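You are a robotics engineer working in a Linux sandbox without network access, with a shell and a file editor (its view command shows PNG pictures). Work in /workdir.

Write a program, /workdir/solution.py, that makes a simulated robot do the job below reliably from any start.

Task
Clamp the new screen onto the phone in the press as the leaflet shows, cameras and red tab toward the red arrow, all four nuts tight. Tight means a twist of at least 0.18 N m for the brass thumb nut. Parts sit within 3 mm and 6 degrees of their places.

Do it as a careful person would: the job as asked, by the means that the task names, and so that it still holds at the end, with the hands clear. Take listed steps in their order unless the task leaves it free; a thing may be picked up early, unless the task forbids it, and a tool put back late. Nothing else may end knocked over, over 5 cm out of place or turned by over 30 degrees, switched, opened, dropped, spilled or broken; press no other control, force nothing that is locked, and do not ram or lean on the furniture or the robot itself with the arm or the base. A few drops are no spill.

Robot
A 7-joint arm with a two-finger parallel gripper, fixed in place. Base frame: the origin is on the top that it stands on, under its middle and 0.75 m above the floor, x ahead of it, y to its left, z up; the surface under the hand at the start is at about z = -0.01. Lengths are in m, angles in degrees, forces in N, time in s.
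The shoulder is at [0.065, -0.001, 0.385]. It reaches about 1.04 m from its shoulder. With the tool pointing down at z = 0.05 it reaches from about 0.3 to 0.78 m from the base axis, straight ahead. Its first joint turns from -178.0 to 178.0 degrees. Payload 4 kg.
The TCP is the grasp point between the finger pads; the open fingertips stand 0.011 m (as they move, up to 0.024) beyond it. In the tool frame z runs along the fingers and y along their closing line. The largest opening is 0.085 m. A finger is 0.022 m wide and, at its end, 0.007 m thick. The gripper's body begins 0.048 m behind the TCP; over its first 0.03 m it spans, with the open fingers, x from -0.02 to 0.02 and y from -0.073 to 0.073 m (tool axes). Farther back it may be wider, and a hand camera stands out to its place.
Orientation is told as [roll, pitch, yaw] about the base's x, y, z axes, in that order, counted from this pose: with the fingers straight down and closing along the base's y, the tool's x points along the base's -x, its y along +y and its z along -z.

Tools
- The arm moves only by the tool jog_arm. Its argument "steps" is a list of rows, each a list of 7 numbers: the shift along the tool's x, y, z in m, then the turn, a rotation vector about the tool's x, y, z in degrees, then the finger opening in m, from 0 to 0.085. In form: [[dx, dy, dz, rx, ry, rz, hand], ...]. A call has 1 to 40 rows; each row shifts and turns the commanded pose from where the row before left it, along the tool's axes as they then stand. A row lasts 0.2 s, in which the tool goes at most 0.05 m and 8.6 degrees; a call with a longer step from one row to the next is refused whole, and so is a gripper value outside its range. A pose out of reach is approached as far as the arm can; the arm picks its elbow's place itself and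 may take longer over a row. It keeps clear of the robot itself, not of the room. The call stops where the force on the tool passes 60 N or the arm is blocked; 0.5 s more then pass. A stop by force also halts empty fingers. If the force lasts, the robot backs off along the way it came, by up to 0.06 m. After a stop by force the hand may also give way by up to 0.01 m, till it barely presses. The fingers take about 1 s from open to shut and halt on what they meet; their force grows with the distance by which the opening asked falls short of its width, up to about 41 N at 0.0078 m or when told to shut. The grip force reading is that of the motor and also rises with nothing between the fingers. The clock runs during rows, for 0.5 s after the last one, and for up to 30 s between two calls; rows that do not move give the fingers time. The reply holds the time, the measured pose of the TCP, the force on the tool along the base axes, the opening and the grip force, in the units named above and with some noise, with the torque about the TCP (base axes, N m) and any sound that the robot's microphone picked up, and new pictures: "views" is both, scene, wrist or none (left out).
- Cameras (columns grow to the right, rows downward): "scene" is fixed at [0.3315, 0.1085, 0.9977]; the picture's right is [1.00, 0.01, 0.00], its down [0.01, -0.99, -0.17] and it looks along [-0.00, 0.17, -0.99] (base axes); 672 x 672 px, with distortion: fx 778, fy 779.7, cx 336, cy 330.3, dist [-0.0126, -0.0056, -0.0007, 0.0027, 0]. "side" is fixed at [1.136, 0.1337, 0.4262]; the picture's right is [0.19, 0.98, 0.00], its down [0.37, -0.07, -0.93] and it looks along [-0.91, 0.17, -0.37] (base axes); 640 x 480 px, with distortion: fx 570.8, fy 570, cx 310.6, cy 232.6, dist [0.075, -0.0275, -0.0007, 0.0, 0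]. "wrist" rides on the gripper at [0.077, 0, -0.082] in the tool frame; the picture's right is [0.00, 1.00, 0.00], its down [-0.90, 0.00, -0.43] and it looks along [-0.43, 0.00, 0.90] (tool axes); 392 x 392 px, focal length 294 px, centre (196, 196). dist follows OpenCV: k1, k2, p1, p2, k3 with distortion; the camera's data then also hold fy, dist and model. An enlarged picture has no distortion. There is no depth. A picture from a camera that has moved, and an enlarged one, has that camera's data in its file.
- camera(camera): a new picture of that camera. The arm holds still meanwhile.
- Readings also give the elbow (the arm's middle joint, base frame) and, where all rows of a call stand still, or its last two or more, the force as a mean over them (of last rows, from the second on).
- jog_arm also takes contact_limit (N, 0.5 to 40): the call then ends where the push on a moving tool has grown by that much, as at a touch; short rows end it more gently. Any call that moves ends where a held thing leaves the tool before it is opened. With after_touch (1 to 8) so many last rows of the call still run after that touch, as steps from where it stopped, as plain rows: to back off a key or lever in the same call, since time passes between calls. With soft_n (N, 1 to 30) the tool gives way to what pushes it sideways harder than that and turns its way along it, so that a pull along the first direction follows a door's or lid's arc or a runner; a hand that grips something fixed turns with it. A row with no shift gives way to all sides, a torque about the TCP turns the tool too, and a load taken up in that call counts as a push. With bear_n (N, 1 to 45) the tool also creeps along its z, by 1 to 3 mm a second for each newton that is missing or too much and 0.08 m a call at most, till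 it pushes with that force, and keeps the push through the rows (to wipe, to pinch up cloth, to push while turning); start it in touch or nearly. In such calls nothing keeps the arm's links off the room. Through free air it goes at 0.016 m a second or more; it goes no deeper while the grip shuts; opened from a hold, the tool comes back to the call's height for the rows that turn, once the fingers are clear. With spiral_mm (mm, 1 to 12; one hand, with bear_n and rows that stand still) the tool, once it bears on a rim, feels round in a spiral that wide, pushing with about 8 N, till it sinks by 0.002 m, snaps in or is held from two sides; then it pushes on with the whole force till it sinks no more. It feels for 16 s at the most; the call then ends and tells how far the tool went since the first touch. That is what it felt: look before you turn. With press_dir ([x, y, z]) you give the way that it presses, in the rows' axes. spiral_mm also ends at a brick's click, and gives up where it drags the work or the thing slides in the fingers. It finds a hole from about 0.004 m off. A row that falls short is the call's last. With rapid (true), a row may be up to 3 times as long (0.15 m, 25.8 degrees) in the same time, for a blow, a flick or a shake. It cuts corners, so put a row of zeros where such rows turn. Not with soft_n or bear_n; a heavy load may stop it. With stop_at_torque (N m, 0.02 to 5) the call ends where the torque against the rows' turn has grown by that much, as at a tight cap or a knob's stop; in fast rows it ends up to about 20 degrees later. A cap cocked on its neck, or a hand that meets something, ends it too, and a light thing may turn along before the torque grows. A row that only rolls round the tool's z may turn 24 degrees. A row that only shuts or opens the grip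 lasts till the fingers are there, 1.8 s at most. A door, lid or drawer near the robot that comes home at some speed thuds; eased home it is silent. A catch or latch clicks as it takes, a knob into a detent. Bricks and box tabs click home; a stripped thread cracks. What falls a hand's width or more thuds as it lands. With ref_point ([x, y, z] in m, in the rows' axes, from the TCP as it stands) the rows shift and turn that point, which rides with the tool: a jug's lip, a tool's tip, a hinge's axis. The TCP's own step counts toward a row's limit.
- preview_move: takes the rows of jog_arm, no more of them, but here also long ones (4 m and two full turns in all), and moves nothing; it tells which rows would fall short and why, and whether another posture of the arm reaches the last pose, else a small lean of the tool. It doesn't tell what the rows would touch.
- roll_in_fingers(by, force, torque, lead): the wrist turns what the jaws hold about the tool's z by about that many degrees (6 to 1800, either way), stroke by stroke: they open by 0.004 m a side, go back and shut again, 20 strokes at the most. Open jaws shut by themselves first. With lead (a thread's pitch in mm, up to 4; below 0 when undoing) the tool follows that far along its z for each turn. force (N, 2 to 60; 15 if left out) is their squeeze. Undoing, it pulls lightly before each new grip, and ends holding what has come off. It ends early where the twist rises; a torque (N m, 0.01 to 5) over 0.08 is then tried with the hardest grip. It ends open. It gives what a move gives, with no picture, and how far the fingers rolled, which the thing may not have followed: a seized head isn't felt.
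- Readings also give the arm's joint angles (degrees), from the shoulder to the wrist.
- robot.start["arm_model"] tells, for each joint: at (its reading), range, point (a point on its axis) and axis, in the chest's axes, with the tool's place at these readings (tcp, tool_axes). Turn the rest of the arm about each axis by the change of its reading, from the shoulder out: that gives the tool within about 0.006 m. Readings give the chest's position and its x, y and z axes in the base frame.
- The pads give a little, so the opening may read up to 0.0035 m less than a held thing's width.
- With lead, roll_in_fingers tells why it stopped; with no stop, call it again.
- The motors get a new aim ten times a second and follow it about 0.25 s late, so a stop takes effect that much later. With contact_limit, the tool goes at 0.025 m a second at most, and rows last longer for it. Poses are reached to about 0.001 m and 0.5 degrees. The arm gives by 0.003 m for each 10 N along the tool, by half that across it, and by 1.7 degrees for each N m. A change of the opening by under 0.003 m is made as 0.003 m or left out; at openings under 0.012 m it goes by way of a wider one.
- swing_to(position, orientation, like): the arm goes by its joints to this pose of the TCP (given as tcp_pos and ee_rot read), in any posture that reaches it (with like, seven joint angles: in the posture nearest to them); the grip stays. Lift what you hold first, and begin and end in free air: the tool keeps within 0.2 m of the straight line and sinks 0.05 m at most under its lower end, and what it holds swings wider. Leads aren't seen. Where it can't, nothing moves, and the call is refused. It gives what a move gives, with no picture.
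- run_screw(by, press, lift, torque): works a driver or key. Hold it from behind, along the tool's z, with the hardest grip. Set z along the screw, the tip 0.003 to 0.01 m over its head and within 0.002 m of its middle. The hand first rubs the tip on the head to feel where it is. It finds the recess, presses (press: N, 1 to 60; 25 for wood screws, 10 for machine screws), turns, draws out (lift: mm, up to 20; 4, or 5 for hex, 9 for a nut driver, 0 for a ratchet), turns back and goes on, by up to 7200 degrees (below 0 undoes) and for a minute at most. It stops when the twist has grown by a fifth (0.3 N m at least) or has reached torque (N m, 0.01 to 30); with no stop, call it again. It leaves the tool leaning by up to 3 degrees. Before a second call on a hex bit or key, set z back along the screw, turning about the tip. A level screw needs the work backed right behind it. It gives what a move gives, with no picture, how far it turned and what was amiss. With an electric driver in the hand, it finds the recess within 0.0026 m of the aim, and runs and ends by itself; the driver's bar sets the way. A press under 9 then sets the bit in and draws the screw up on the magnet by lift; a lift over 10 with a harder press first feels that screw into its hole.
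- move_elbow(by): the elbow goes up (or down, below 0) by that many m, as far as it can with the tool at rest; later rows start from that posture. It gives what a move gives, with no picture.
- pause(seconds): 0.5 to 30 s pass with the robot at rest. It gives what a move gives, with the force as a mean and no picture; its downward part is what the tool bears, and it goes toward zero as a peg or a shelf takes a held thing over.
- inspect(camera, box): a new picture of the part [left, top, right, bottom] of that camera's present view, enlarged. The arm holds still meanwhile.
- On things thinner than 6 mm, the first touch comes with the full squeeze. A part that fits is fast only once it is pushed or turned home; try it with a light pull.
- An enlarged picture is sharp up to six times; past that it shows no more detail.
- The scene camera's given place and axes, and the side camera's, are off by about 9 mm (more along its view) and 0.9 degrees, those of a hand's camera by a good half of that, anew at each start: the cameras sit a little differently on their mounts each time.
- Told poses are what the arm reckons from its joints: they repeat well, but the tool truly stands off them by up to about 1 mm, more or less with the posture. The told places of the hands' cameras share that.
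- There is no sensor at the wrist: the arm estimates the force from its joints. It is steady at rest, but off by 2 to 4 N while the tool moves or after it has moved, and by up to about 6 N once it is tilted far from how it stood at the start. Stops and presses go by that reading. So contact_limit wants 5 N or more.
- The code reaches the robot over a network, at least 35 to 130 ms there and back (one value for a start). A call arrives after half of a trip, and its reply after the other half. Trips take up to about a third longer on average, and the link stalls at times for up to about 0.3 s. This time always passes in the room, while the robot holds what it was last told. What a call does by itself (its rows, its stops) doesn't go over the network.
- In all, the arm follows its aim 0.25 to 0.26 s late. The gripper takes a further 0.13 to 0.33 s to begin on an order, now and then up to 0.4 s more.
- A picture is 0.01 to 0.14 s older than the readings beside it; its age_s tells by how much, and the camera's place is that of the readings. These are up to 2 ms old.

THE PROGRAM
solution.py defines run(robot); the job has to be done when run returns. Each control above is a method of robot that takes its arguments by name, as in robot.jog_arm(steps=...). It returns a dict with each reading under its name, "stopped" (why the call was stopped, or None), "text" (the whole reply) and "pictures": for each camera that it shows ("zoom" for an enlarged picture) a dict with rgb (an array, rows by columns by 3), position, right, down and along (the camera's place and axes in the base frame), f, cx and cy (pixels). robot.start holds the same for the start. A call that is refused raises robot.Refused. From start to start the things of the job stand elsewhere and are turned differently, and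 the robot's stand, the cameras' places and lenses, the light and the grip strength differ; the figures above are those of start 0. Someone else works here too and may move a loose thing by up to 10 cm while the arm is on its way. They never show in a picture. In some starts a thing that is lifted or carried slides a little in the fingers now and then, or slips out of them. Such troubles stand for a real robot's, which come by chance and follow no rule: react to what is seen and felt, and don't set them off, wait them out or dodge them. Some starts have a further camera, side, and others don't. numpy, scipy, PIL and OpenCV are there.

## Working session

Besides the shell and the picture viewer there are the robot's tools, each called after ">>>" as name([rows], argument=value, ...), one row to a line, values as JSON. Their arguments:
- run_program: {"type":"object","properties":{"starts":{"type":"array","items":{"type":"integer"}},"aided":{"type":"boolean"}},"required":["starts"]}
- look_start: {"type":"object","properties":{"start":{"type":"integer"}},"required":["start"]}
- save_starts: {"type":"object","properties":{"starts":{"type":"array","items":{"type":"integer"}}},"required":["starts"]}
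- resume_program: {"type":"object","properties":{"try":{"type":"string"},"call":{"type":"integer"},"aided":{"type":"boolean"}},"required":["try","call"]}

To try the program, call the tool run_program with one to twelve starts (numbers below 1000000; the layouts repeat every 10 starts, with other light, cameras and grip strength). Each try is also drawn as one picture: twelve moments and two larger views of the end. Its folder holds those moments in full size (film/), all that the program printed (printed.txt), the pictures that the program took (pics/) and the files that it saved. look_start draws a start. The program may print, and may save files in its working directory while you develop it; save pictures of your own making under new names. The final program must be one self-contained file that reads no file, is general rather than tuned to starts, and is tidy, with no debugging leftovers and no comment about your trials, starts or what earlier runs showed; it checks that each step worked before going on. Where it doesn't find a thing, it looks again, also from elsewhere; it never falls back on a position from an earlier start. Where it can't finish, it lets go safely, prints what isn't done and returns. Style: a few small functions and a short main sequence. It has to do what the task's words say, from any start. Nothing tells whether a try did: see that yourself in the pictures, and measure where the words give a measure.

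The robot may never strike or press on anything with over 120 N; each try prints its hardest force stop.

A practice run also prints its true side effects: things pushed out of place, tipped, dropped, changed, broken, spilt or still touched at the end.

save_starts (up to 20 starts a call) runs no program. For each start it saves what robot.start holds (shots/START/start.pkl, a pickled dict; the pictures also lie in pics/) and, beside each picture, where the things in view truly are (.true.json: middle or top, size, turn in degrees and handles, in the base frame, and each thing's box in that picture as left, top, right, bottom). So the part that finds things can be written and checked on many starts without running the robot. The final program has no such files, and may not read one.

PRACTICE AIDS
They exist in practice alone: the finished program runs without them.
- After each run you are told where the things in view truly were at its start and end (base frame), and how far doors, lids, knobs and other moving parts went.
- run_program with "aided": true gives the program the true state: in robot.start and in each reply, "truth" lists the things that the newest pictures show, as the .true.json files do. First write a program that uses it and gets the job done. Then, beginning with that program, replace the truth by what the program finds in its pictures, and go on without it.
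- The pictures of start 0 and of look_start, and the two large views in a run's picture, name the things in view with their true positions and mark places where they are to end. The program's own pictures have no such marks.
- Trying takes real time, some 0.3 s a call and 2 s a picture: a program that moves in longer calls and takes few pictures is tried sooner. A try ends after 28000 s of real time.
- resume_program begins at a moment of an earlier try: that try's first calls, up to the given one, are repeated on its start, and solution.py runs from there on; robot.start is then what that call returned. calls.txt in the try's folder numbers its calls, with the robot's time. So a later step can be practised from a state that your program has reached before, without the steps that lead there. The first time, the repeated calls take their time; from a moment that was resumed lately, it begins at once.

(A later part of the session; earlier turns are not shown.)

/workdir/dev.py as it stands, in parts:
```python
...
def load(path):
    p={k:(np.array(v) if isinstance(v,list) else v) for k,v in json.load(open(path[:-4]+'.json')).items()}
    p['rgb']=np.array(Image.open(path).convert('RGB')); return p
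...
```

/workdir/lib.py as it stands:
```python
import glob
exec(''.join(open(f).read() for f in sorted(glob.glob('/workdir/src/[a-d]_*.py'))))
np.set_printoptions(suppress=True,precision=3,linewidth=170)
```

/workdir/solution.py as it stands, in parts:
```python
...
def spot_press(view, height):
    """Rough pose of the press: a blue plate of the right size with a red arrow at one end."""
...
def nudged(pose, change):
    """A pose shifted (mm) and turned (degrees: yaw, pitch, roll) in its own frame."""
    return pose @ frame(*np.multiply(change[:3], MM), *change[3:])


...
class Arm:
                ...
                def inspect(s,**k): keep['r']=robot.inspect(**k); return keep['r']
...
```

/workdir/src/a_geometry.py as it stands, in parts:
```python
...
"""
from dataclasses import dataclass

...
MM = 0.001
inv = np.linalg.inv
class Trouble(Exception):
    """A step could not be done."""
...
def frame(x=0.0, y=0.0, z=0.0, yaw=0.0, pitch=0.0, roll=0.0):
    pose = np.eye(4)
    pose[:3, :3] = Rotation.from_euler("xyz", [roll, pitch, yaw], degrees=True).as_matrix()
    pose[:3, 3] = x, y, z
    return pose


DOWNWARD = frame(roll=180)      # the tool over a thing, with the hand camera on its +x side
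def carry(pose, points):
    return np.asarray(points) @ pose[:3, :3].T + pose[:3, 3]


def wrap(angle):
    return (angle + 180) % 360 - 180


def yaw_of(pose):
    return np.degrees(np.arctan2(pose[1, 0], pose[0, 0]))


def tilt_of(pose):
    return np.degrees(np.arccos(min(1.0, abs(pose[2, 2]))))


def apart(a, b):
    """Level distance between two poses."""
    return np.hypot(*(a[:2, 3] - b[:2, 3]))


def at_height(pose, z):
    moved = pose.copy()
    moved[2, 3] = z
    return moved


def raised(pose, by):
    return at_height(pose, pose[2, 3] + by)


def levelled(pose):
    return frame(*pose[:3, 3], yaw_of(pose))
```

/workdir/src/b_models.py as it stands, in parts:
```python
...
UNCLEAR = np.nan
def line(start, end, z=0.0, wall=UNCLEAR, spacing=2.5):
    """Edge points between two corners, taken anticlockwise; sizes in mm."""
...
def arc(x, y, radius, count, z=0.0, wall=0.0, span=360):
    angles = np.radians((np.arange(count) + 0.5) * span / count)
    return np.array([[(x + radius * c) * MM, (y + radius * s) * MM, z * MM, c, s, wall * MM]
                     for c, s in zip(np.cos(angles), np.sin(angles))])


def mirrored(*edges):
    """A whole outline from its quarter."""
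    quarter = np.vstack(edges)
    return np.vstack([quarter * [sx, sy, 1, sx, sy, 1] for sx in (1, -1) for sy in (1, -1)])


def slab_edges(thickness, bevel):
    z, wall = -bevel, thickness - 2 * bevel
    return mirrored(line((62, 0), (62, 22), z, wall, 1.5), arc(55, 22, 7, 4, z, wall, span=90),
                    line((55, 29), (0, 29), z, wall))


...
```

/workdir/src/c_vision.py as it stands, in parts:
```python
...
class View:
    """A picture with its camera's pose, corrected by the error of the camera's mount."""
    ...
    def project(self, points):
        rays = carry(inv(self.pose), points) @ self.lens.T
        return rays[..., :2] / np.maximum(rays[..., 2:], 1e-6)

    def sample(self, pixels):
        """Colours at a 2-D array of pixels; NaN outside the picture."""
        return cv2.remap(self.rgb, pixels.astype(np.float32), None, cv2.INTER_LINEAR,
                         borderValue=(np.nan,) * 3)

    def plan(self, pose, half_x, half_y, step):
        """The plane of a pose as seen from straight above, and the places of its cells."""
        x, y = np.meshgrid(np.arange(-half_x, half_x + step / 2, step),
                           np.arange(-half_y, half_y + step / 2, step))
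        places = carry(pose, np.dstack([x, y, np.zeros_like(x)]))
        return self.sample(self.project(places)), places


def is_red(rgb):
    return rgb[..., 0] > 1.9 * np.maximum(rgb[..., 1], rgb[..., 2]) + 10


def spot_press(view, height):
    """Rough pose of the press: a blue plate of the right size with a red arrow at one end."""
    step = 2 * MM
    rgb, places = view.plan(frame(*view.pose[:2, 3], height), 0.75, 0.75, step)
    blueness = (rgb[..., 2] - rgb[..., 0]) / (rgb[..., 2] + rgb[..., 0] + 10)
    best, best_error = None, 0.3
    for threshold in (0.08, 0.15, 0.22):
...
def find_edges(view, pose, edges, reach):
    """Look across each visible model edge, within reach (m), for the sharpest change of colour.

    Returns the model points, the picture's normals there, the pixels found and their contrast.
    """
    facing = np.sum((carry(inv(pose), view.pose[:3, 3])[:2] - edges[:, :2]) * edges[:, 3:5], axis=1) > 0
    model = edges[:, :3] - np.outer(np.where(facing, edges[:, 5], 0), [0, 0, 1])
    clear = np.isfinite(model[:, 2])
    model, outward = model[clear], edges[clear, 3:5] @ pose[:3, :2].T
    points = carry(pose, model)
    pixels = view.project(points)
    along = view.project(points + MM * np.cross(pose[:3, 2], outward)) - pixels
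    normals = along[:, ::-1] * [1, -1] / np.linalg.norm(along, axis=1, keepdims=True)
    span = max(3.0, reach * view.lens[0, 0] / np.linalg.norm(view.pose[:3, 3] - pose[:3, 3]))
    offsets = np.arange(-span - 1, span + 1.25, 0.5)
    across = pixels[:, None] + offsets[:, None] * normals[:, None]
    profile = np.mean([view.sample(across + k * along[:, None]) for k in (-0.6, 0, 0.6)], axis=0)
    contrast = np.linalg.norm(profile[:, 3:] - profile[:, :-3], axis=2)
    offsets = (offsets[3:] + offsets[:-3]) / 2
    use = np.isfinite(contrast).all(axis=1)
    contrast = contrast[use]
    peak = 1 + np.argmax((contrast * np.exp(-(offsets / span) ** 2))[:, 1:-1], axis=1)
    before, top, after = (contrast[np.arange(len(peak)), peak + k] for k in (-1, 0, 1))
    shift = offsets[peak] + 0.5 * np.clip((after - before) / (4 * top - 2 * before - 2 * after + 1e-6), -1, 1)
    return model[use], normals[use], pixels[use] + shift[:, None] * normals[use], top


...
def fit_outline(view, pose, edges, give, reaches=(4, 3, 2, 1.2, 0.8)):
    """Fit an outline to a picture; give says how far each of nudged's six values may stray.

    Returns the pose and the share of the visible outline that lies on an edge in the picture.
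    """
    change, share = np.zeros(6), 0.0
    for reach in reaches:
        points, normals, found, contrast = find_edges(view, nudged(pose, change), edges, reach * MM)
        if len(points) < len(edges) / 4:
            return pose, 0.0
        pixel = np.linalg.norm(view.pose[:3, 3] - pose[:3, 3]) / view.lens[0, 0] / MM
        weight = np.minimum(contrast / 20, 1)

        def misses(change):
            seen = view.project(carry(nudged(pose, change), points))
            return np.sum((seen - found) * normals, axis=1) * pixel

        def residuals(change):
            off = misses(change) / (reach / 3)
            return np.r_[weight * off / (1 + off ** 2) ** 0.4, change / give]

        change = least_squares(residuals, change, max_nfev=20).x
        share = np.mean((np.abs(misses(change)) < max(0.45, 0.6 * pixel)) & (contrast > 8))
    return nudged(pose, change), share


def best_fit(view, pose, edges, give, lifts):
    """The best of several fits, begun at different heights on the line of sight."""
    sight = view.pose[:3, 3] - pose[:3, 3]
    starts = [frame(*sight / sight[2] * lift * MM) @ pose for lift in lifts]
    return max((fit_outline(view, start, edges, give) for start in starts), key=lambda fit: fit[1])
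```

View /workdir/v/a.png

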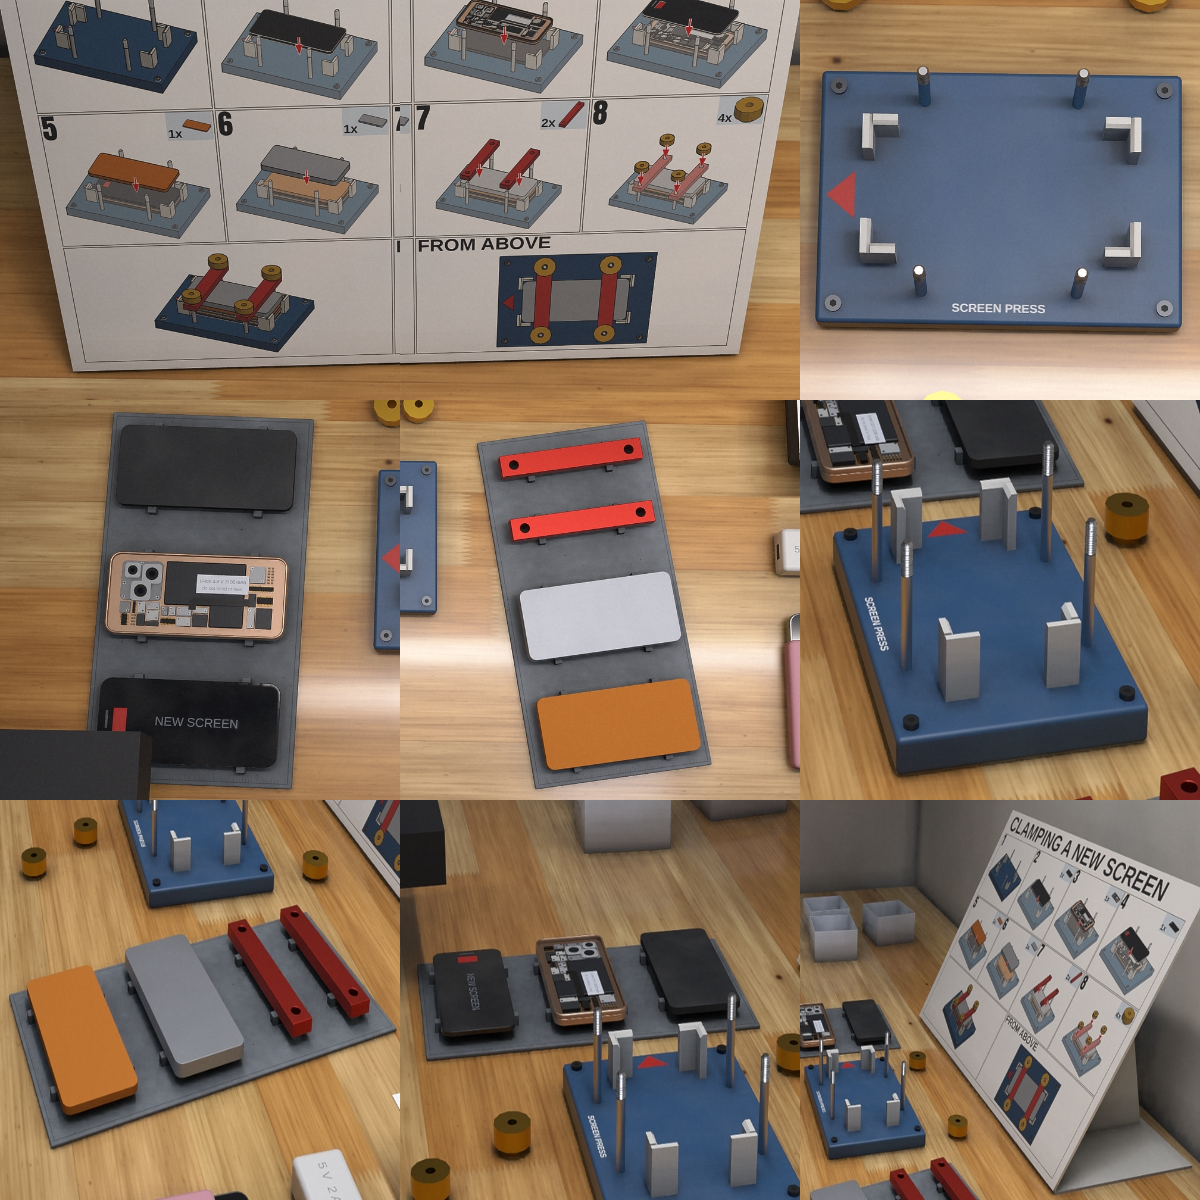

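```bash
cd /workdir; python3 - <<'E'
s=open('src/b_models.py').read()
s=s[:s.index('def slab_edges')]+'''def slab_edges(z, wall):
    return mirrored(line((62, 0), (62, 22), z, wall, 1.5), arc(55, 22, 7, 4, z, wall, span=90),
                    line((55, 29), (0, 29), z, wall))


@dataclass(frozen=True, eq=False)
class Kind:
    name: str
    thickness: float
    edges: np.ndarray
    bite: float                 # how far below its top the fingertips take it
    length: float = 0.124
    width: float = 0.058
    rest: float = 0.010         # how high over the table it is laid out


CUSHION = Kind("black cushion", 0.005, slab_edges(-0.7, 3), 0.0045)
PHONE = Kind("phone", 0.007, slab_edges(-3, 1), 0.0065)
SCREEN = Kind("new screen", 0.003, slab_edges(-1, 0.5), 0.004)
PAD = Kind("orange pad", 0.006, slab_edges(-0.7, 0), 0.0055)
PLATE = Kind("pressure plate", 0.010, slab_edges(-1, 0), 0.009)
BAR = Kind("clamp bar", 0.010, mirrored(line((59, 0), (59, 8), -0.5, 0, 1), line((58, 8.8), (0, 8.8), -0.5, 0),
                                        arc(48, 0, 4.2, 14, span=180)), 0.009, 0.118, 0.018)
NUT = Kind("thumb nut", 0.016, np.vstack([arc(0, 0, 12.7, 48), arc(0, 0, 3.2, 16)]), 0.012, 0.025, 0.025, 0.0)

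PHONE_LENSES = [(-40, 2), (-33, 14), (-46, 16)]     # mm
SCREEN_TAB = frame(x=-0.047)

PRESS_EDGES = np.vstack([
    mirrored(line((89.7, 0), (89.7, 58), -1.7, spacing=5), line((84, 63.7), (0, 63.7), -1.7, spacing=5),
             line((67.5, 17), (67.5, 33), 25.9), line((66, 34.5), (50, 34.5), 25.9),
             arc(81, 55, 4, 8, 2.3, UNCLEAR)),
    line((-71.9, -10), (-71.9, 10), wall=0), line((-73, 11.3), (-85, 1), wall=0),
    line((-85, -1), (-73, -11.3), wall=0)])
BED_HEIGHT = 0.016                      # over the table; the heights below are over the bed
GUIDE_TOP, THREAD_START, STUD_TOP = 0.026, 0.0465, 0.053
STUD_X, STUD_Y = 0.038, 0.048
PITCH = 1.0                             # mm
'''
open('src/b_models.py','w').write(s)
E
cat > src/d_parts.py <<'E'


# ---------------------------------------------------------------- recognising the parts

def peaks(score, least):
    """Row and column of each local maximum of a map."""
    return np.argwhere((score >= cv2.dilate(score, np.ones((9, 9), np.uint8))) & (score > least))


def rectangles(view, kind, centre, radius):
    """Scored poses round a centre, in its plane, where all four sides of a part lie on edges."""
    step = 2 * MM
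    length, width = kind.length / step, kind.width / step
    for yaw in range(0, 180, 3):
        pose = centre @ frame(yaw=yaw)
        rgb, places = view.plan(pose, radius + kind.length / 2, radius + kind.length / 2, step)
        across, along = (np.nan_to_num(np.linalg.norm(slope, axis=2))
                         for slope in np.gradient(np.sqrt(rgb + 10), axis=(0, 1)))
        ends = cv2.blur(np.tanh(2 * np.maximum(along - across, 0)), (1, round(0.8 * width) | 1))
        sides = cv2.blur(np.tanh(2 * np.maximum(across - along, 0)), (round(0.9 * length) | 1, 1))
        score = np.prod([shift(ends, (0, sign * length / 2), order=1) * shift(sides, (sign * width / 2, 0), order=1)
                         for sign in (1, -1)], axis=0) ** 0.25
        for row, column in peaks(score, 0.5):
            yield score[row, column], frame(*places[row, column], yaw_of(pose))


def yellow_rings(view, centre, radius):
    """Scored poses round a centre where a disc of a nut's size is yellower than all about it."""
    rgb, places = view.plan(centre, radius + 0.03, radius + 0.03, MM)
    red, green, blue = np.moveaxis(np.nan_to_num(rgb), 2, 0)
    yellow = (green - blue - 0.5 * np.abs(red - green)) / (green + blue + 10)
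    distance = np.hypot(*np.mgrid[-22:23, -22:23])
    inside, outside = (np.float32((low < distance) & (distance < high)) for low, high in ((5, 12), (15, 22)))
    score = cv2.filter2D(yellow, -1, inside / inside.sum() - outside / outside.sum())
    for row, column in peaks(score, 0.06):
        yield score[row, column], frame(*places[row, column], yaw_of(centre))


def shows_lenses(view, pose):
    shade = view.plan(pose, 0.06, 0.028, MM)[0].mean(axis=2)
    spots = cv2.blur(shade, (13, 13)) / (cv2.blur(shade, (5, 5)) + 10)
    return all(spots[y + 26:y + 31, x + 58:x + 63].max() > 1.3 for x, y in PHONE_LENSES)


def looks_like(view, kind, pose):
    """Whether the face at a pose has the part's colours and marks, the right way round."""
    face = view.plan(pose, kind.length / 2 - 4 * MM, kind.width / 2 - 4 * MM, MM)[0]
    if not np.isfinite(face).all():
        return False
    colour = red, green, blue = np.median(face, axis=(0, 1))
    if kind is BAR:
        return is_red(colour)
    if kind is NUT:
        hole = view.plan(pose, 1.5 * MM, 1.5 * MM, MM)[0]
        return green > 0.68 * red and blue < 0.65 * green and hole[..., 1].mean() < 0.85 * green
    if kind is PHONE:
        return shows_lenses(view, pose)
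    grey = 0.9 * red < green < 1.35 * red and 0.9 * green < blue < 1.25 * green
    tabs = [is_red(view.plan(end @ SCREEN_TAB, 4 * MM, 7 * MM, MM)[0]).mean() > 0.4
            for end in (pose, pose @ frame(yaw=180))]
    if kind is SCREEN:
        return grey and tabs[0] and not tabs[1]
    shade = cv2.GaussianBlur(np.log(face.mean(axis=2) + 20), (0, 0), 1.5)
    if any(tabs) or np.mean(np.hypot(*np.gradient(shade)) > 0.04) > 0.1:
        return False
    if kind is PAD:
        return green < 0.75 * red and blue < 0.6 * green
    surround = view.plan(pose, kind.length / 2, kind.width / 2 + 8 * MM, MM)[0][[0, 2, -3, -1]]
    dark = colour.mean() < min(95, 0.85 * np.nanmedian(surround))
    return grey and dark == (kind is CUSHION)


def fit_part(view, kind, pose, give, lifts=(0,)):
    """A part's pose near a guess, or None if the part is not seen there."""
    if kind is PHONE:
        view = view.without_lines(pose, 2 * MM)
    pose, share = best_fit(view, pose, kind.edges, give, lifts)
    return pose if share > 0.7 else None


def locate(view, kind, centre, radius):
    """All parts of a kind that a picture shows near the plane of a centre and within a radius."""
    guesses = yellow_rings(view, centre, radius) if kind is NUT else rectangles(view, kind, centre, radius)
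    tried, found = [], []
    for _, guess in sorted(guesses, key=lambda item: -item[0]):
        if apart(guess, centre) > radius or any(apart(guess, other) < 0.015 for other in tried):
            continue
        for end in (guess, guess @ frame(yaw=180)):
            if looks_like(view, kind, end):
                tried.append(guess)
                found.append(fit_part(view, kind, end, [5, 5, 0.5, 3, 0.1, 0.1]))
                break
    return [pose for pose in found if pose is not None]
E
python3 - <<'E'
s=open('/workdir/src/c_vision.py').read()
s=s.replace('''        return self.sample(self.project(places)), places
''','''        return self.sample(self.project(places)), places

    def pixel_at(self, pose):
        """The size of a pixel at a pose's distance."""
        return np.linalg.norm(self.pose[:3, 3] - pose[:3, 3]) / self.lens[0, 0]

    def without_lines(self, pose, width):
        """The same view with dark lines up to that width filled in."""
        view = copy.copy(self)
        size = int(width / self.pixel_at(pose)) | 1
        view.rgb = cv2.morphologyEx(self.rgb, cv2.MORPH_CLOSE, np.ones((size, size)))
        return view
''')
s=s.replace("span = max(3.0, reach * view.lens[0, 0] / np.linalg.norm(view.pose[:3, 3] - pose[:3, 3]))","span = max(3.0, reach / view.pixel_at(pose))")
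s=s.replace('''    change, share = np.zeros(6), 0.0
''','''    change, share, pixel = np.zeros(6), 0.0, view.pixel_at(pose) / MM
''').replace("        pixel = np.linalg.norm(view.pose[:3, 3] - pose[:3, 3]) / view.lens[0, 0] / MM\n","")
s=s.replace("    shift = offsets[peak] + 0.5","    offset = offsets[peak] + 0.5").replace("pixels[use] + shift[:, None]","pixels[use] + offset[:, None]")
open('/workdir/src/c_vision.py','w').write(s)
s=open('/workdir/src/a_geometry.py').read()
s=s.replace("from dataclasses import dataclass","import copy\nimport itertools\nfrom dataclasses import dataclass")
open('/workdir/src/a_geometry.py','w').write(s)
E
cat > t3.py <<'E'
from lib import *
from dev import *
import time,pickle,collections
K=dict(cushion=CUSHION,phone=PHONE,screen=SCREEN,pad=PAD,plate=PLATE,bar=BAR,nut=NUT)
errs=collections.defaultdict(list)
for s in (0,1,3,5,6,17,8,9):
    d=pickle.load(open(f'runs/009_start{s}/data.pkl','rb'))
    press=d['press'];table=press[2,3]-0.016
    things=[v['thing'] for v in d['views'] if v['tag']=='look']
    S=[v for v in d['views'] if v['tag']=='survey']
    o=[]
    for k,(x,y) in enumerate([(0.22,-0.03),(0,-0.13),(0,0.1),(-0.21,-0.02)]):
        v=View(S[k]['pic'],d['mount']);o.append('|')
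        for n,kind in K.items():
            for p in locate(v,kind,at_height(press@frame(x,y),table+kind.rest+kind.thickness),0.2):
                t=min((t for t in things if t['name'].endswith(n)),key=lambda t:np.hypot(*(p[:2,3]-t['centre'][:2])))
                e=np.hypot(*(p[:2,3]-t['centre'][:2]))
                if e<0.015:
                    o.append(n[:2]); errs[n].append([e*1e3,(p[2,3]-t['foot_top_z'][1])*1e3])
                    if n in('phone','screen'): assert abs(wrap(yaw_of(p)-t['yaw']))<8
                else: o.append(f'FALSE-{n}{(inv(press)@p)[:2,3].round(2)}')
    print(s,*o)
for n,e in errs.items(): print(n,np.max(np.abs(e),axis=0).round(1))
E
time python3 t3.py
```

```text
0 | pa pl ba ba | nu nu | nu nu | cu ph sc nu
1 | pa pl ba ba | sc nu nu | nu nu | cu ph sc
3 | pa pl ba ba | sc nu nu nu | nu | cu ph sc nu
5 | pa pl ba ba | sc nu nu nu | nu | cu ph sc nu
6 | pa pl ba ba nu | sc nu nu nu | nu | cu ph sc
17 | pa pl ba ba | nu nu nu nu | cu | cu ph sc nu
8 | pa pl ba ba | nu nu | nu | cu ph sc nu nu
9 | pa pl ba ba | sc nu nu nu | nu nu | cu ph sc
pad [5.3 1. ]
plate [3.5 1.6]
bar [10.8  1.9]
nut [9.5 0.8]
cushion [4.7 1.8]
phone [4.4 1.5]
screen [9.  2.4]
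real	2m39.055s
user	2m37.561s
sys	0m0.528s
```

```bash
cd /workdir; cat > src/e_arm.py <<'E'


# ---------------------------------------------------------------- the arm

def fingertip_lead(opening):
    """How far the fingertips stand beyond the TCP; they swing forward as they close."""
    return np.sqrt(0.0575 ** 2 - (opening / 2 - 0.0055) ** 2) - 0.033


def bearing(pose):
    """Direction of a pose as seen from the arm's first joint."""
    return np.degrees(np.arctan2(pose[1, 3], pose[0, 3] - 0.06))


def box_corners(pose, half_x, half_y):
    return carry(pose, [[sx * half_x, sy * half_y, 0] for sx in (1, -1) for sy in (1, -1)])


class Arm:
    """Moves by absolute poses and takes pictures with the hand camera."""

    def __init__(self, robot):
        self.robot = robot
        self.take(robot.start)
        self.aim = self.pose
        self.opening = 0.085
        self.camera = inv(self.pose) @ View(robot.start["pictures"]["wrist"]).told
        self.mount = np.eye(4)

    def take(self, reading):
        self.reading = reading
        roll, pitch, yaw = reading["ee_rot"]
        self.pose = frame(*reading["tcp_pos"], yaw, pitch, roll) @ frame(pitch=180)

    def wrist_angle(self, goal):
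        """About where the last joint would stand at a pose."""
        return wrap(self.reading["joint angles"][6] + yaw_of(goal) - bearing(goal)
                    - yaw_of(self.aim) + bearing(self.aim))

    def rows(self, goals, step, degrees=8):
        """Rows that lead through the poses, turning the way that the last joint can go."""
        rows, last = [], self.aim
        for start, goal in zip((self.aim, *goals), goals):
            turn = wrap(yaw_of(goal) - yaw_of(start))
            if abs(turn) > 20:
                turn = self.wrist_angle(goal) - self.wrist_angle(start) + wrap(bearing(goal) - bearing(start))
            lean = Rotation.from_matrix((inv(frame(yaw=turn) @ start) @ goal)[:3, :3]).as_rotvec(degrees=True)
            way = goal[:3, 3] - start[:3, 3]
            count = 1 + int(max(np.linalg.norm(way) / step, (abs(turn) + np.linalg.norm(lean)) / degrees))
            for share in np.arange(1, count + 1) / count:
                pose = frame(yaw=turn * share) @ start
                pose[:3, :3] = pose[:3, :3] @ Rotation.from_rotvec(lean * share, degrees=True).as_matrix()
                pose[:3, 3] = start[:3, 3] + way * share
                rows.append([*np.concatenate(offset_of(inv(last) @ pose)).tolist(), self.opening])
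                last = pose
        return rows

    def reaches(self, *goals):
        return (all(abs(self.wrist_angle(goal)) < 168 for goal in goals)
                and "fall short" not in self.robot.preview_move(steps=self.rows(goals, 0.1, 25))["text"])

    def jog(self, rows, **options):
        for first in range(0, len(rows), 40):
            self.take(self.robot.jog_arm(steps=rows[first:first + 40], views="none", **options))
            if self.reading["stopped"]:
                break

    def attempt(self, goal, step, rest=0, **options):
        """Go straight toward a pose; true if it was reached.

        Rows count from the commanded pose, which is kept as the aim and eased toward the readings.
        """
        self.jog(self.rows([goal], step) + [[0.0] * 6 + [self.opening]] * rest, **options)
        stopped = self.reading["stopped"]
        aim = at_height(goal, self.pose[2, 3]) if stopped else goal
        miss, turn = offset_of(inv(aim) @ self.pose)
        on_course = np.linalg.norm(miss) < 4 * MM and np.linalg.norm(turn) < 2
        self.aim = aim @ frame(*0.3 * miss, *0.3 * turn[::-1]) if on_course else self.pose
        return on_course and not stopped

    def move(self, goal, step=0.035, rest=0):
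        if not self.attempt(goal, step, rest):
            raise Trouble(self.reading["stopped"] or "the arm fell short of a pose")

    def lower(self, goal, step=4 * MM, force=6):
        """Go down gently; true if nothing was in the way."""
        return self.attempt(goal, step, contact_limit=force)

    def rise(self, height):
        if self.aim[2, 3] < height - 2 * MM:
            self.move(at_height(self.aim, height), step=0.02)

    def travel(self, goal, height):
        """Go to a pose by way of a height that clears everything."""
        self.rise(height)
        if abs(self.reading["joint angles"][2]) > 30:
            self.take(self.robot.move_elbow(by=0.3))
        self.move(at_height(goal, max(height, goal[2, 3])), rest=1)
        if goal[2, 3] < height:
            self.move(goal, step=0.02)

    def grip(self, opening):
        self.opening = opening
        self.jog([[0.0] * 6 + [opening]])

    def holds(self, kind):
        return self.opening == 0 and abs(self.reading["width"] - kind.width) < 4.5 * MM

    def view(self):
        return View(self.robot.camera(camera="wrist")["pictures"]["wrist"], self.mount)

    def close_view(self, pose, half_x, half_y):
        """An enlarged picture of a rectangle round a pose."""
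        lens = self.robot.start["pictures"]["wrist"]
        rays = carry(inv(self.pose @ self.camera @ self.mount), box_corners(pose, half_x, half_y))
        pixels = rays[:, :2] / rays[:, 2:] * lens["f"] + [lens["cx"], lens["cy"]]
        full = len(lens["rgb"])
        side = np.clip(np.ptp(pixels, axis=0).max(), full / 6, full - 2)
        corner = np.clip((pixels.min(axis=0) + pixels.max(axis=0) - side) / 2, 0, full - side)
        box = [int(value) for value in (*corner, *(corner + side))]
        return View(self.robot.inspect(camera="wrist", box=box)["pictures"]["zoom"], self.mount)

    def pose_in(self, view):
        """The tool's pose when a picture was taken."""
        return view.told @ inv(self.camera)
E
cat > src/f_press.py <<'E'


# ---------------------------------------------------------------- finding the press

def viewpoint(target, heading, height):
    """The upright tool pose from which the camera looks steeply down on a target."""
    return frame(*target[:3, 3], heading) @ frame(x=0.3 * height - 0.055, z=height) @ DOWNWARD


def search_press(arm):
    """Look for the press with both cameras, from ever new places of the arm."""
    pictures = arm.robot.start["pictures"]
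    views = [View(pictures["scene"]), View(pictures["wrist"])]
    side = np.sign(bearing(arm.pose)) or 1
    for angle in side * np.array([15, 45, 75, -15, -45, -75, 0]):
        for view in views:
            press = spot_press(view, 0.01)
            if press is not None:
                return press
        for between in np.linspace(bearing(arm.aim), angle, 4)[1:]:
            arm.move(frame(x=0.06, yaw=between) @ frame(x=0.48, z=0.34) @ DOWNWARD)
        views = [arm.view(), View(arm.robot.camera(camera="scene")["pictures"]["scene"])]
    raise Trouble("the press was not found")


def solve_mount(sightings, press):
    """The camera mount's error and the press's pose that agree with all sightings."""
    points = PRESS_EDGES[::4, :3]
    seen = [(view, view.project(carry(pose, points))) for view, pose in sightings]

    def unpack(values):
        return nudged(np.eye(4), values[:6]), nudged(press, [*values[6:8], 0, values[8], 0, 0])

    def misses(values):
        mount, pose = unpack(values)
        for view, _ in seen:
            view.pose = view.told @ mount
        return np.concatenate([view.project(carry(pose, points)) - pixels for view, pixels in seen]).ravel()

    return unpack(least_squares(misses, np.zeros(9)).x)


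def measure_press(arm, press):
    """Measure the press, and with it how the hand camera really sits, from several sides."""
    sightings = []
    arm.travel(viewpoint(press, yaw_of(press), 0.3), 0.32)
    for turn, aside in ((0, 0), (-80, 0), (0, -0.075), (100, 0), (0, 0.06), (45, -0.04), (-45, 0.04), (20, 0)):
        arm.move(viewpoint(press @ frame(y=aside), yaw_of(press) + turn, 0.19), rest=2)
        view = arm.close_view(press, 0.115, 0.09) if sightings else arm.view()
        spotted = spot_press(view, press[2, 3])
        if spotted is None:
            continue
        pose, share = best_fit(view, spotted, PRESS_EDGES, [5, 5, 10, 3, 1, 1], (0, 5, 10, 15, 20))
        if share > 0.8:
            press = press if sightings else levelled(pose)
            sightings.append((view, pose))
        if len(sightings) == 5:
            arm.mount, press = solve_mount(sightings, press)
            return touch_press(arm, press)
    raise Trouble("the press could not be measured")


def touch_press(arm, press):
    """Pictures from upright poses leave the height open: settle it by a light touch."""
    arm.opening = 0.058
    tool = press @ frame(z=fingertip_lead(arm.opening)) @ DOWNWARD
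    arm.travel(raised(tool, 0.03), tool[2, 3] + 0.12)
    if arm.lower(raised(tool, -0.035), step=3 * MM):
        raise Trouble("the press's bed was not where it was seen")
    error = arm.pose[2, 3] - tool[2, 3]
    camera = arm.pose @ arm.camera
    arm.mount = inv(camera) @ raised(camera @ arm.mount, error)
    return raised(press, error)
E
cat > src/g_bench.py <<'E'


# ---------------------------------------------------------------- finding and taking parts

LOOKOUTS = [(-0.21, -0.02), (0, -0.13), (0, 0.1), (0.22, -0.03)]    # in the press's frame
LEAFLET_Y = 0.18                                                    # the leaflet stands beyond


class Bench:
    """The press and what is known of the things round it."""

    def __init__(self, arm, press):
        self.arm, self.press = arm, press
        self.table = press[2, 3] - BED_HEIGHT
        self.clear = self.table + 0.13          # a height at which the tool carries a part over all
        self.latest = press @ frame(x=-0.1)     # where the next search begins
        self.fitted = []                        # kind and pose of each part that is in its place
        self.vacated = []                       # rails from which a flat part was taken

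    def travel(self, goal):
        self.arm.travel(goal, self.clear)

    def is_loose(self, kind, pose):
        return ((inv(self.press) @ pose)[1, 3] < LEAFLET_Y
                and not any(other is kind and apart(pose, place) < 0.012 for other, place in self.fitted))


def search(bench, kind):
    """Poses of the loose parts of a kind in the first picture that shows any."""
    spots = sorted((bench.press @ frame(*spot) for spot in LOOKOUTS), key=lambda spot: apart(spot, bench.latest))
    for turn, spot in itertools.product((0, 35, -35), spots):
        lookout = viewpoint(spot, yaw_of(spot) + turn, 0.29)
        if not bench.arm.reaches(at_height(bench.arm.aim, bench.clear), lookout):
            continue
        bench.travel(lookout)
        view = bench.arm.view()
        found = locate(view, kind, at_height(spot, bench.table + kind.rest + kind.thickness), 0.2)
        found = [pose for pose in found if bench.is_loose(kind, pose)]
        if found:
            return sorted(found, key=lambda pose: apart(pose, bench.press))
    raise Trouble(f"no loose {kind.name} was found")


def grasp(kind, turn=0, offset=0.0, lean=0):
    """The tool's pose in a part's frame."""
    return (frame(yaw=turn) @ frame(x=offset, z=-kind.bite, pitch=lean)
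            @ frame(z=fingertip_lead(kind.width)) @ DOWNWARD)


def suits_press(kind, hold):
    """Whether fingers that hold a flat part so (its pose in the tool frame) pass between the studs."""
    return kind is NUT or np.abs(carry(inv(hold), [[0, 0, 0.02], [0, 0, -0.03]])[:, 0]).max() < 0.014


def flat_grasps(bench, kind, part):
    """Ways to take a flat part across its width, the most central and upright first."""
    turns = sorted((0, 180), key=lambda turn: abs(wrap(yaw_of(part) + turn - yaw_of(bench.press))))
    ways = [(0, 0), (0, 5), (0, 10), (10, 10), (20, 10), (30, 10), (40, 10), (45, 20), (-25, -10), (-40, -10)]
    return [grasp(kind, turn, offset * MM, lean) for turn in turns for offset, lean in ways]


def nut_grasps(bench, nut, others):
    """Ways to take a nut that keep the hand off the press, the leaflet and the other nuts."""
    local = inv(bench.press) @ nut
    x, y = local[:2, 3]
    facing = -90 * np.sign(y) if abs(x) < 0.11 else 0
    for swing in (0, 20, -20, 40, -40, 65, -65, 90, -90, 180, 150, -150):
        way = grasp(NUT, facing + swing - yaw_of(local))
        fingers = carry(nut @ way, [[0, 0.024, 0], [0, -0.024, 0]])
        knuckles = carry(local @ way, [[0, 0.05, 0], [0, -0.05, 0]])
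        camera = carry(local @ way, [0.1, 0, 0])
        if (all(np.linalg.norm((fingers - other[:3, 3])[:, :2], axis=1).min() > 0.026 for other in others)
                and not (np.abs(knuckles[:, :2]) < [0.07, 0.079]).all(axis=1).any()
                and camera[1] < LEAFLET_Y + 0.02):
            yield way


def within_reach(bench, tool):
    """Whether the tool can be lowered to a pose, with a margin toward the robot's base."""
    inward = frame(*-5 * MM * tool[:2, 3] / np.linalg.norm(tool[:2, 3]))
    return bench.arm.reaches(at_height(tool, bench.clear), tool, inward @ tool)


def look_closely(bench, kind, pose, give):
    """The pose of a part near a guess and the tool's pose, from a new enlarged picture."""
    view = bench.arm.close_view(pose, kind.length / 2 + 0.012, kind.width / 2 + 0.012)
    seen = fit_part(view, kind, pose, give)
    if seen is None or not looks_like(view, kind, seen):
        raise Trouble(f"the {kind.name} is not where it was expected")
    return seen, bench.arm.pose_in(view)


def pick_up(bench, kind):
    """Find a part and close the fingers on it; returns where it lay."""
    arm = bench.arm
    part, *others = search(bench, kind)
    bench.latest = part
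    arm.opening = kind.width + (0.012 if kind is NUT else 0.014)
    ways = nut_grasps(bench, part, others) if kind is NUT else flat_grasps(bench, kind, part)
    way = next((way for way in ways if within_reach(bench, part @ way)), None)
    if way is None:
        raise Trouble(f"the {kind.name} is out of reach")
    bench.travel(raised(part @ way, kind.bite + 0.02))
    part = levelled(look_closely(bench, kind, part, [5, 5, 0.05, 3, 0.05, 0.05])[0])
    if not arm.lower(part @ way):
        raise Trouble(f"the fingers met something on the way to the {kind.name}")
    arm.grip(0)
    if not arm.holds(kind):
        raise Trouble(f"the fingers missed the {kind.name}")
    return part


def let_go(bench, kind):
    bench.arm.grip(kind.width + 0.009)
    bench.arm.rise(bench.clear)


def set_down(bench, kind, hold, spot):
    """Put the held part gently down at a free spot."""
    bench.travel(raised(spot @ inv(hold), 0.015))
    bench.arm.lower(raised(spot @ inv(hold), -2 * MM), step=2 * MM)
    let_go(bench, kind)
    bench.latest = spot


# ---------------------------------------------------------------- putting parts in the press

NUDGES = [(0, 0), (0, 0), (1, 0), (-1, 0), (0, 1), (0, -1), (2, 0), (-2, 0)]    # mm


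def insert(bench, kind, hold, place):
    """Lower the held part between the guides or over the studs, feeling for the way in."""
    arm = bench.arm
    foot = place[2, 3] - kind.thickness - bench.press[2, 3]
    depth = (STUD_TOP if kind in (BAR, NUT) else GUIDE_TOP) - foot
    for dx, dy in NUDGES:
        tool = place @ frame(dx * MM, dy * MM) @ inv(hold)
        arm.move(raised(tool, depth + 4 * MM), step=0.01)
        arm.lower(raised(tool, -1.5 * MM), step=2.5 * MM, force=9)
        if not arm.holds(kind):
            raise Trouble(f"the {kind.name} slipped out")
        if arm.pose[2, 3] - tool[2, 3] < min(4 * MM, depth / 2):
            return
    raise Trouble(f"the {kind.name} does not go in")


def check_seated(bench, kind, place):
    """Raise unless a picture shows the part in its place."""
    bench.travel(at_height(bench.arm.aim, place[2, 3] + 0.075))
    seen = look_closely(bench, kind, place, [2, 2, 1, 2, 0.5, 0.5])[0]
    miss, turn = offset_of(inv(place) @ seen)
    if np.linalg.norm(miss) > 4 * MM or np.linalg.norm(turn) > 4:
        raise Trouble(f"the {kind.name} is not seated")


def carry_in(bench, kind, place):
    """One try at bringing a part to its place; false if it was only moved to a better spot."""
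    arm = bench.arm
    source = pick_up(bench, kind)
    hold = inv(arm.pose) @ source
    try:
        if not suits_press(kind, hold):
            set_down(bench, kind, hold, free_rails(bench, kind))
            return False
        place = easiest(bench, kind, hold, place)
        bench.travel(at_height(place @ inv(hold), bench.clear))
        seen, tool = look_closely(bench, kind, arm.pose @ hold, [3, 1, 1, 1, 1, 0.3])
        hold = inv(tool) @ seen
        insert(bench, kind, hold, place)
    except Trouble:
        if arm.holds(kind):
            set_down(bench, kind, hold, source)
        raise
    let_go(bench, kind)
    check_seated(bench, kind, place)
    if kind.width == PHONE.width:
        bench.vacated.append(raised(source, -kind.thickness))
    return True


def free_rails(bench, kind):
    """The latest vacated rails on which a part can be taken by its middle."""
    for rails in reversed(bench.vacated):
        spot = raised(rails, kind.thickness)
        if within_reach(bench, spot @ grasp(kind)):
            return spot
    raise Trouble(f"there is no room to take the {kind.name} anew")


def easiest(bench, kind, hold, place):
    """Of the ways round that a part may lie in its place, the one that twists the wrist least."""
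    turns = {NUT: range(0, 360, 30), PHONE: [0], SCREEN: [0]}.get(kind, [0, 180])
    return min((place @ frame(yaw=turn) for turn in turns),
               key=lambda pose: abs(bench.arm.wrist_angle(pose @ inv(hold))))


def fit(bench, kind, place):
    """Bring a part to its place, beginning anew after a miss or a slip."""
    reason = "it could not be taken by its middle"
    for _ in range(6):
        try:
            if carry_in(bench, kind, place):
                bench.fitted.append((kind, place))
                return
        except Trouble as trouble:
            reason = trouble
            let_go(bench, kind)
    raise Trouble(f"the {kind.name} could not be fitted: {reason}")


# ---------------------------------------------------------------- turning the nuts

TORQUE = 0.3        # N m, with a margin over the 0.18 asked for


def turn_nut(bench, nut, by):
    """Turn a nut clockwise by an angle or until it is tight; returns its pose, the angle and whether it is."""
    arm = bench.arm
    arm.opening = NUT.width + 0.012
    way = grasp(NUT)
    bench.travel(raised(nut @ way, 0.02))
    turned, tight = 0.0, False
    while by - turned > 20 and not tight:
        if not arm.lower(frame(*nut[:3, 3], yaw_of(arm.aim)) @ way):
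            raise Trouble("the fingers met something on the way to a nut")
        arm.take(arm.robot.roll_in_fingers(by=min(1800, by - turned), torque=TORQUE, lead=PITCH))
        arm.aim, arm.opening = arm.pose, arm.reading["width"]
        rolled, tight = arm.reading["fingers rolled"], "twist" in (arm.reading["stopped"] or "")
        if rolled < 20 and not tight:
            raise Trouble("a nut could not be turned")
        turned += rolled
        nut = raised(nut, -rolled / 360 * PITCH * MM)
    arm.rise(bench.clear)
    return nut, turned, tight


def tighten_all(bench, nuts):
    """Go round the nuts until all four are tight at once, since each one eases the others."""
    settled = 0
    for index in itertools.islice(itertools.cycle(range(4)), 20):
        nuts[index], turned, tight = turn_nut(bench, nuts[index], 900)
        settled = 0 if not tight else 1 if turned > 45 else settled + 1
        if settled == 4:
            return
    raise Trouble("the nuts do not come tight")


# ---------------------------------------------------------------- the job

def assemble(arm, to_do):
    press = measure_press(arm, search_press(arm))
    bench = Bench(arm, press)
    height = 0.0
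    for kind in (CUSHION, PHONE, SCREEN, PAD, PLATE):
        height += kind.thickness
        fit(bench, kind, press @ frame(z=height))
        to_do.pop(0)
    height += BAR.thickness
    for x in (STUD_X, -STUD_X):
        fit(bench, BAR, press @ frame(x=x, z=height, yaw=90))
    to_do.pop(0)
    nuts = []
    free_run = (THREAD_START - height) / MM / PITCH * 360
    for side, extra in ((1, -180), (-1, 180)):
        for x in (side * STUD_X, -side * STUD_X):
            place = press @ frame(x, side * STUD_Y, THREAD_START + NUT.thickness)
            fit(bench, NUT, place)
            nuts.append(turn_nut(bench, place, free_run + extra)[0])
    to_do.pop(0)
    tighten_all(bench, nuts)
    to_do.pop(0)
    bench.travel(viewpoint(press, yaw_of(press), 0.29))


def run(robot):
    to_do = ["cushion", "phone", "screen", "pad", "plate", "bars", "nuts", "tightening"]
    arm = Arm(robot)
    try:
        assemble(arm, to_do)
    except (Trouble, robot.Refused) as trouble:
        print(f"Stopped because {trouble}. Not done: {', '.join(to_do)}.")
    else:
        print("The screen is clamped and all four nuts are tight.")
E
cat >> src/a_geometry.py <<'E'


def offset_of(pose):
    """A pose's shift and its turn as a rotation vector in degrees."""
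    return pose[:3, 3], Rotation.from_matrix(pose[:3, :3]).as_rotvec(degrees=True)
E
cat > debug.py <<'E'


# ================= DEV LOGGING =================
def _install():
    import pickle, functools
    np.set_printoptions(suppress=True, precision=1, linewidth=200)
    G = globals(); LOG = open('log.txt', 'w'); S = dict(arm=None, n=0, data=[]); G['_S'] = S
    def log(*a):
        t = S['arm'].reading['clock'] if S['arm'] else 0
        print(f'{t:6.1f}', *a, file=LOG, flush=True)
    G['_log'] = log
    def P(p): return f"({p[0,3]*1e3:.1f},{p[1,3]*1e3:.1f},{p[2,3]*1e3:.1f} y{yaw_of(p):.2f} t{tilt_of(p):.2f})" if p is not None else None
    def D(p): a, b = offset_of(p); return f"{a*1e3} {b}"
    def wrapf(owner, name, after):
        f = getattr(owner, name) if owner else G[name]
        @functools.wraps(f)
        def g(*a, **k):
            try: r = f(*a, **k)
            except Trouble as e:
                log('!!', name, e); raise
            after(r, *a, **k); return r
        if owner: setattr(owner, name, g)
        else: G[name] = g
    wrapf(Arm, '__init__', lambda r, s, robot: S.update(arm=s))
    def mv(r, s, goal, step, rest=0, **o):
        log('   mv', 'L' if o else ' ', P(goal), r, D(inv(goal) @ s.pose), np.int32(s.reading['joint angles']), np.array(s.reading['wrist_force']), s.reading['width'], s.reading['stopped'] or '')
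    wrapf(Arm, 'attempt', mv)
    wrapf(Arm, 'grip', lambda r, s, o: log('   grip', o, s.reading['width'], s.reading['gripper_force']))
    wrapf(Arm, 'reaches', lambda r, s, *g: r or log('   no reach', P(g[-1]), round(s.wrist_angle(g[-1]))))
    def bf(r, view, pose, edges, give, lifts):
        S['n'] += 1
        log('  fit', S['n'], P(r[0]), 'd', D(inv(pose) @ r[0]), f'share {r[1]:.2f}')
        S['data'].append(dict(n=S['n'], rgb=np.uint8(view.rgb.clip(0, 255)), pose=view.pose, told=view.told, lens=view.lens, guess=pose, fit=r[0], edges=edges, give=give, tool=S['arm'].pose_in(view)))
    wrapf(None, 'best_fit', bf)
    wrapf(None, 'solve_mount', lambda r, s, p: log('MOUNT', D(r[0]), P(r[1]), [D(inv(r[1]) @ v.told @ r[0] @ inv(v.told) @ q) for v, q in s]))
    wrapf(None, 'measure_press', lambda r, a, p: log('PRESS', P(r), D(a.mount)))
    wrapf(None, 'search', lambda r, b, k: log('FOUND', k.name, *map(P, r)))
    wrapf(None, 'pick_up', lambda r, b, k: log('PICKED', k.name, P(r), 'hold', D(inv(b.arm.pose) @ r @ DOWNWARD)))
    wrapf(None, 'insert', lambda r, b, k, h, p: log('INSERTED', k.name, 'hold', D(h @ DOWNWARD), 'at', D(inv(p) @ b.arm.pose @ h)))
    wrapf(None, 'look_closely', lambda r, *a: None)
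    wrapf(None, 'carry_in', lambda r, b, k, p: log('CARRIED', k.name, r))
    wrapf(None, 'turn_nut', lambda r, b, n, by: log('TURNED', D(inv(b.press) @ r[0])[:20], by, r[1:]))
    tk = Arm.take
    def take(s, r):
        tk(s, r)
        if 'fingers rolled' in r: log('  roll', P(s.pose), r['fingers rolled'], r.get('strokes'), r['width'], r['stopped'])
    Arm.take = take
    real = G['run']
    def run(robot):
        try: real(robot)
        finally:
            log('END'); pickle.dump(S['data'], open('fits.pkl', 'wb'))
    G['run'] = run
_install()
E
cat > build.sh <<'E'
#!/bin/sh
cd /workdir; cat src/[a-z]_*.py "$@" > solution.py; python3 -m py_compile solution.py && wc -l solution.py
E
chmod +x build.sh; ./build.sh debug.py
```

```text
906 solution.py
```

>>> run_program(starts=[1])

```text
start 1: the program ran to its end; ended at 284 s after 231 calls; force stops 0; side effects: none; picture: runs/010_start1/film.png
truly, at the start (base frame, m): black rubber cushion middle [0.317, -0.09, 0.013], turned -39.0 degrees; screenless phone middle [0.259, -0.161, 0.014], turned -39.0 degrees; new screen middle [0.203, -0.229, 0.012], turned -39.0 degrees; orange silicone pad middle [0.48, -0.536, 0.013], turned -40.0 degrees; pressure plate middle [0.537, -0.469, 0.015], turned -40.0 degrees; red clamp bar middle [0.588, -0.408, 0.015], turned -40.0 degrees; red clamp bar middle [0.623, -0.366, 0.015], turned -40.0 degrees; brass thumb nut middle [0.33, -0.383, 0.008], turned 164.0 degrees; brass thumb nut middle [0.262, -0.35, 0.008], turned 159.0 degrees; brass thumb nut middle [0.462, -0.157, 0.008], turned 95.0 degrees; brass thumb nut middle [0.544, -0.242, 0.008], turned 113.0 degrees; grey press parts mat middle [0.547, -0.457, 0.005], turned -40.0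 degrees; screen press leaflet middle [0.607, -0.099, 0.133], turned -41.0 degrees; grey phone mat middle [0.26, -0.16, 0.005], turned -39.0 degrees
truly, at the end (base frame, m): black rubber cushion middle [0.42, -0.28, 0.019], turned -45.0 degrees; screenless phone middle [0.421, -0.273, 0.044], turned -29.0 degrees; new screen middle [0.203, -0.229, 0.012], turned -39.0 degrees; orange silicone pad middle [0.48, -0.536, 0.013], turned -40.0 degrees; pressure plate middle [0.537, -0.469, 0.015], turned -40.0 degrees; red clamp bar middle [0.588, -0.408, 0.015], turned -40.0 degrees; red clamp bar middle [0.623, -0.366, 0.015], turned -40.0 degrees; brass thumb nut middle [0.33, -0.383, 0.008], turned 164.0 degrees; brass thumb nut middle [0.262, -0.35, 0.008], turned 159.0 degrees; brass thumb nut middle [0.462, -0.157, 0.008], turned 95.0 degrees; brass thumb nut middle [0.544, -0.242, 0.008], turned 113.0 degrees; grey press parts mat middle [0.547, -0.457, 0.005], turned -40.0 degrees; return label middle [0.766, -0.506, 0.053], turned -45.0 degrees; wall charger middle [0.699, -0.569, 0.011], turned -45.0 degrees; sleeved phone middle [0.619, -0.651, 0.009], turned 45.0 degrees; steel label block middle [0.778, -0.494, 0.026], turned -45.0 degrees
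Stopped because the phone could not be fitted: no loose phone was found. Not done: phone, screen, pad, plate, bars, nuts, tightening.
```

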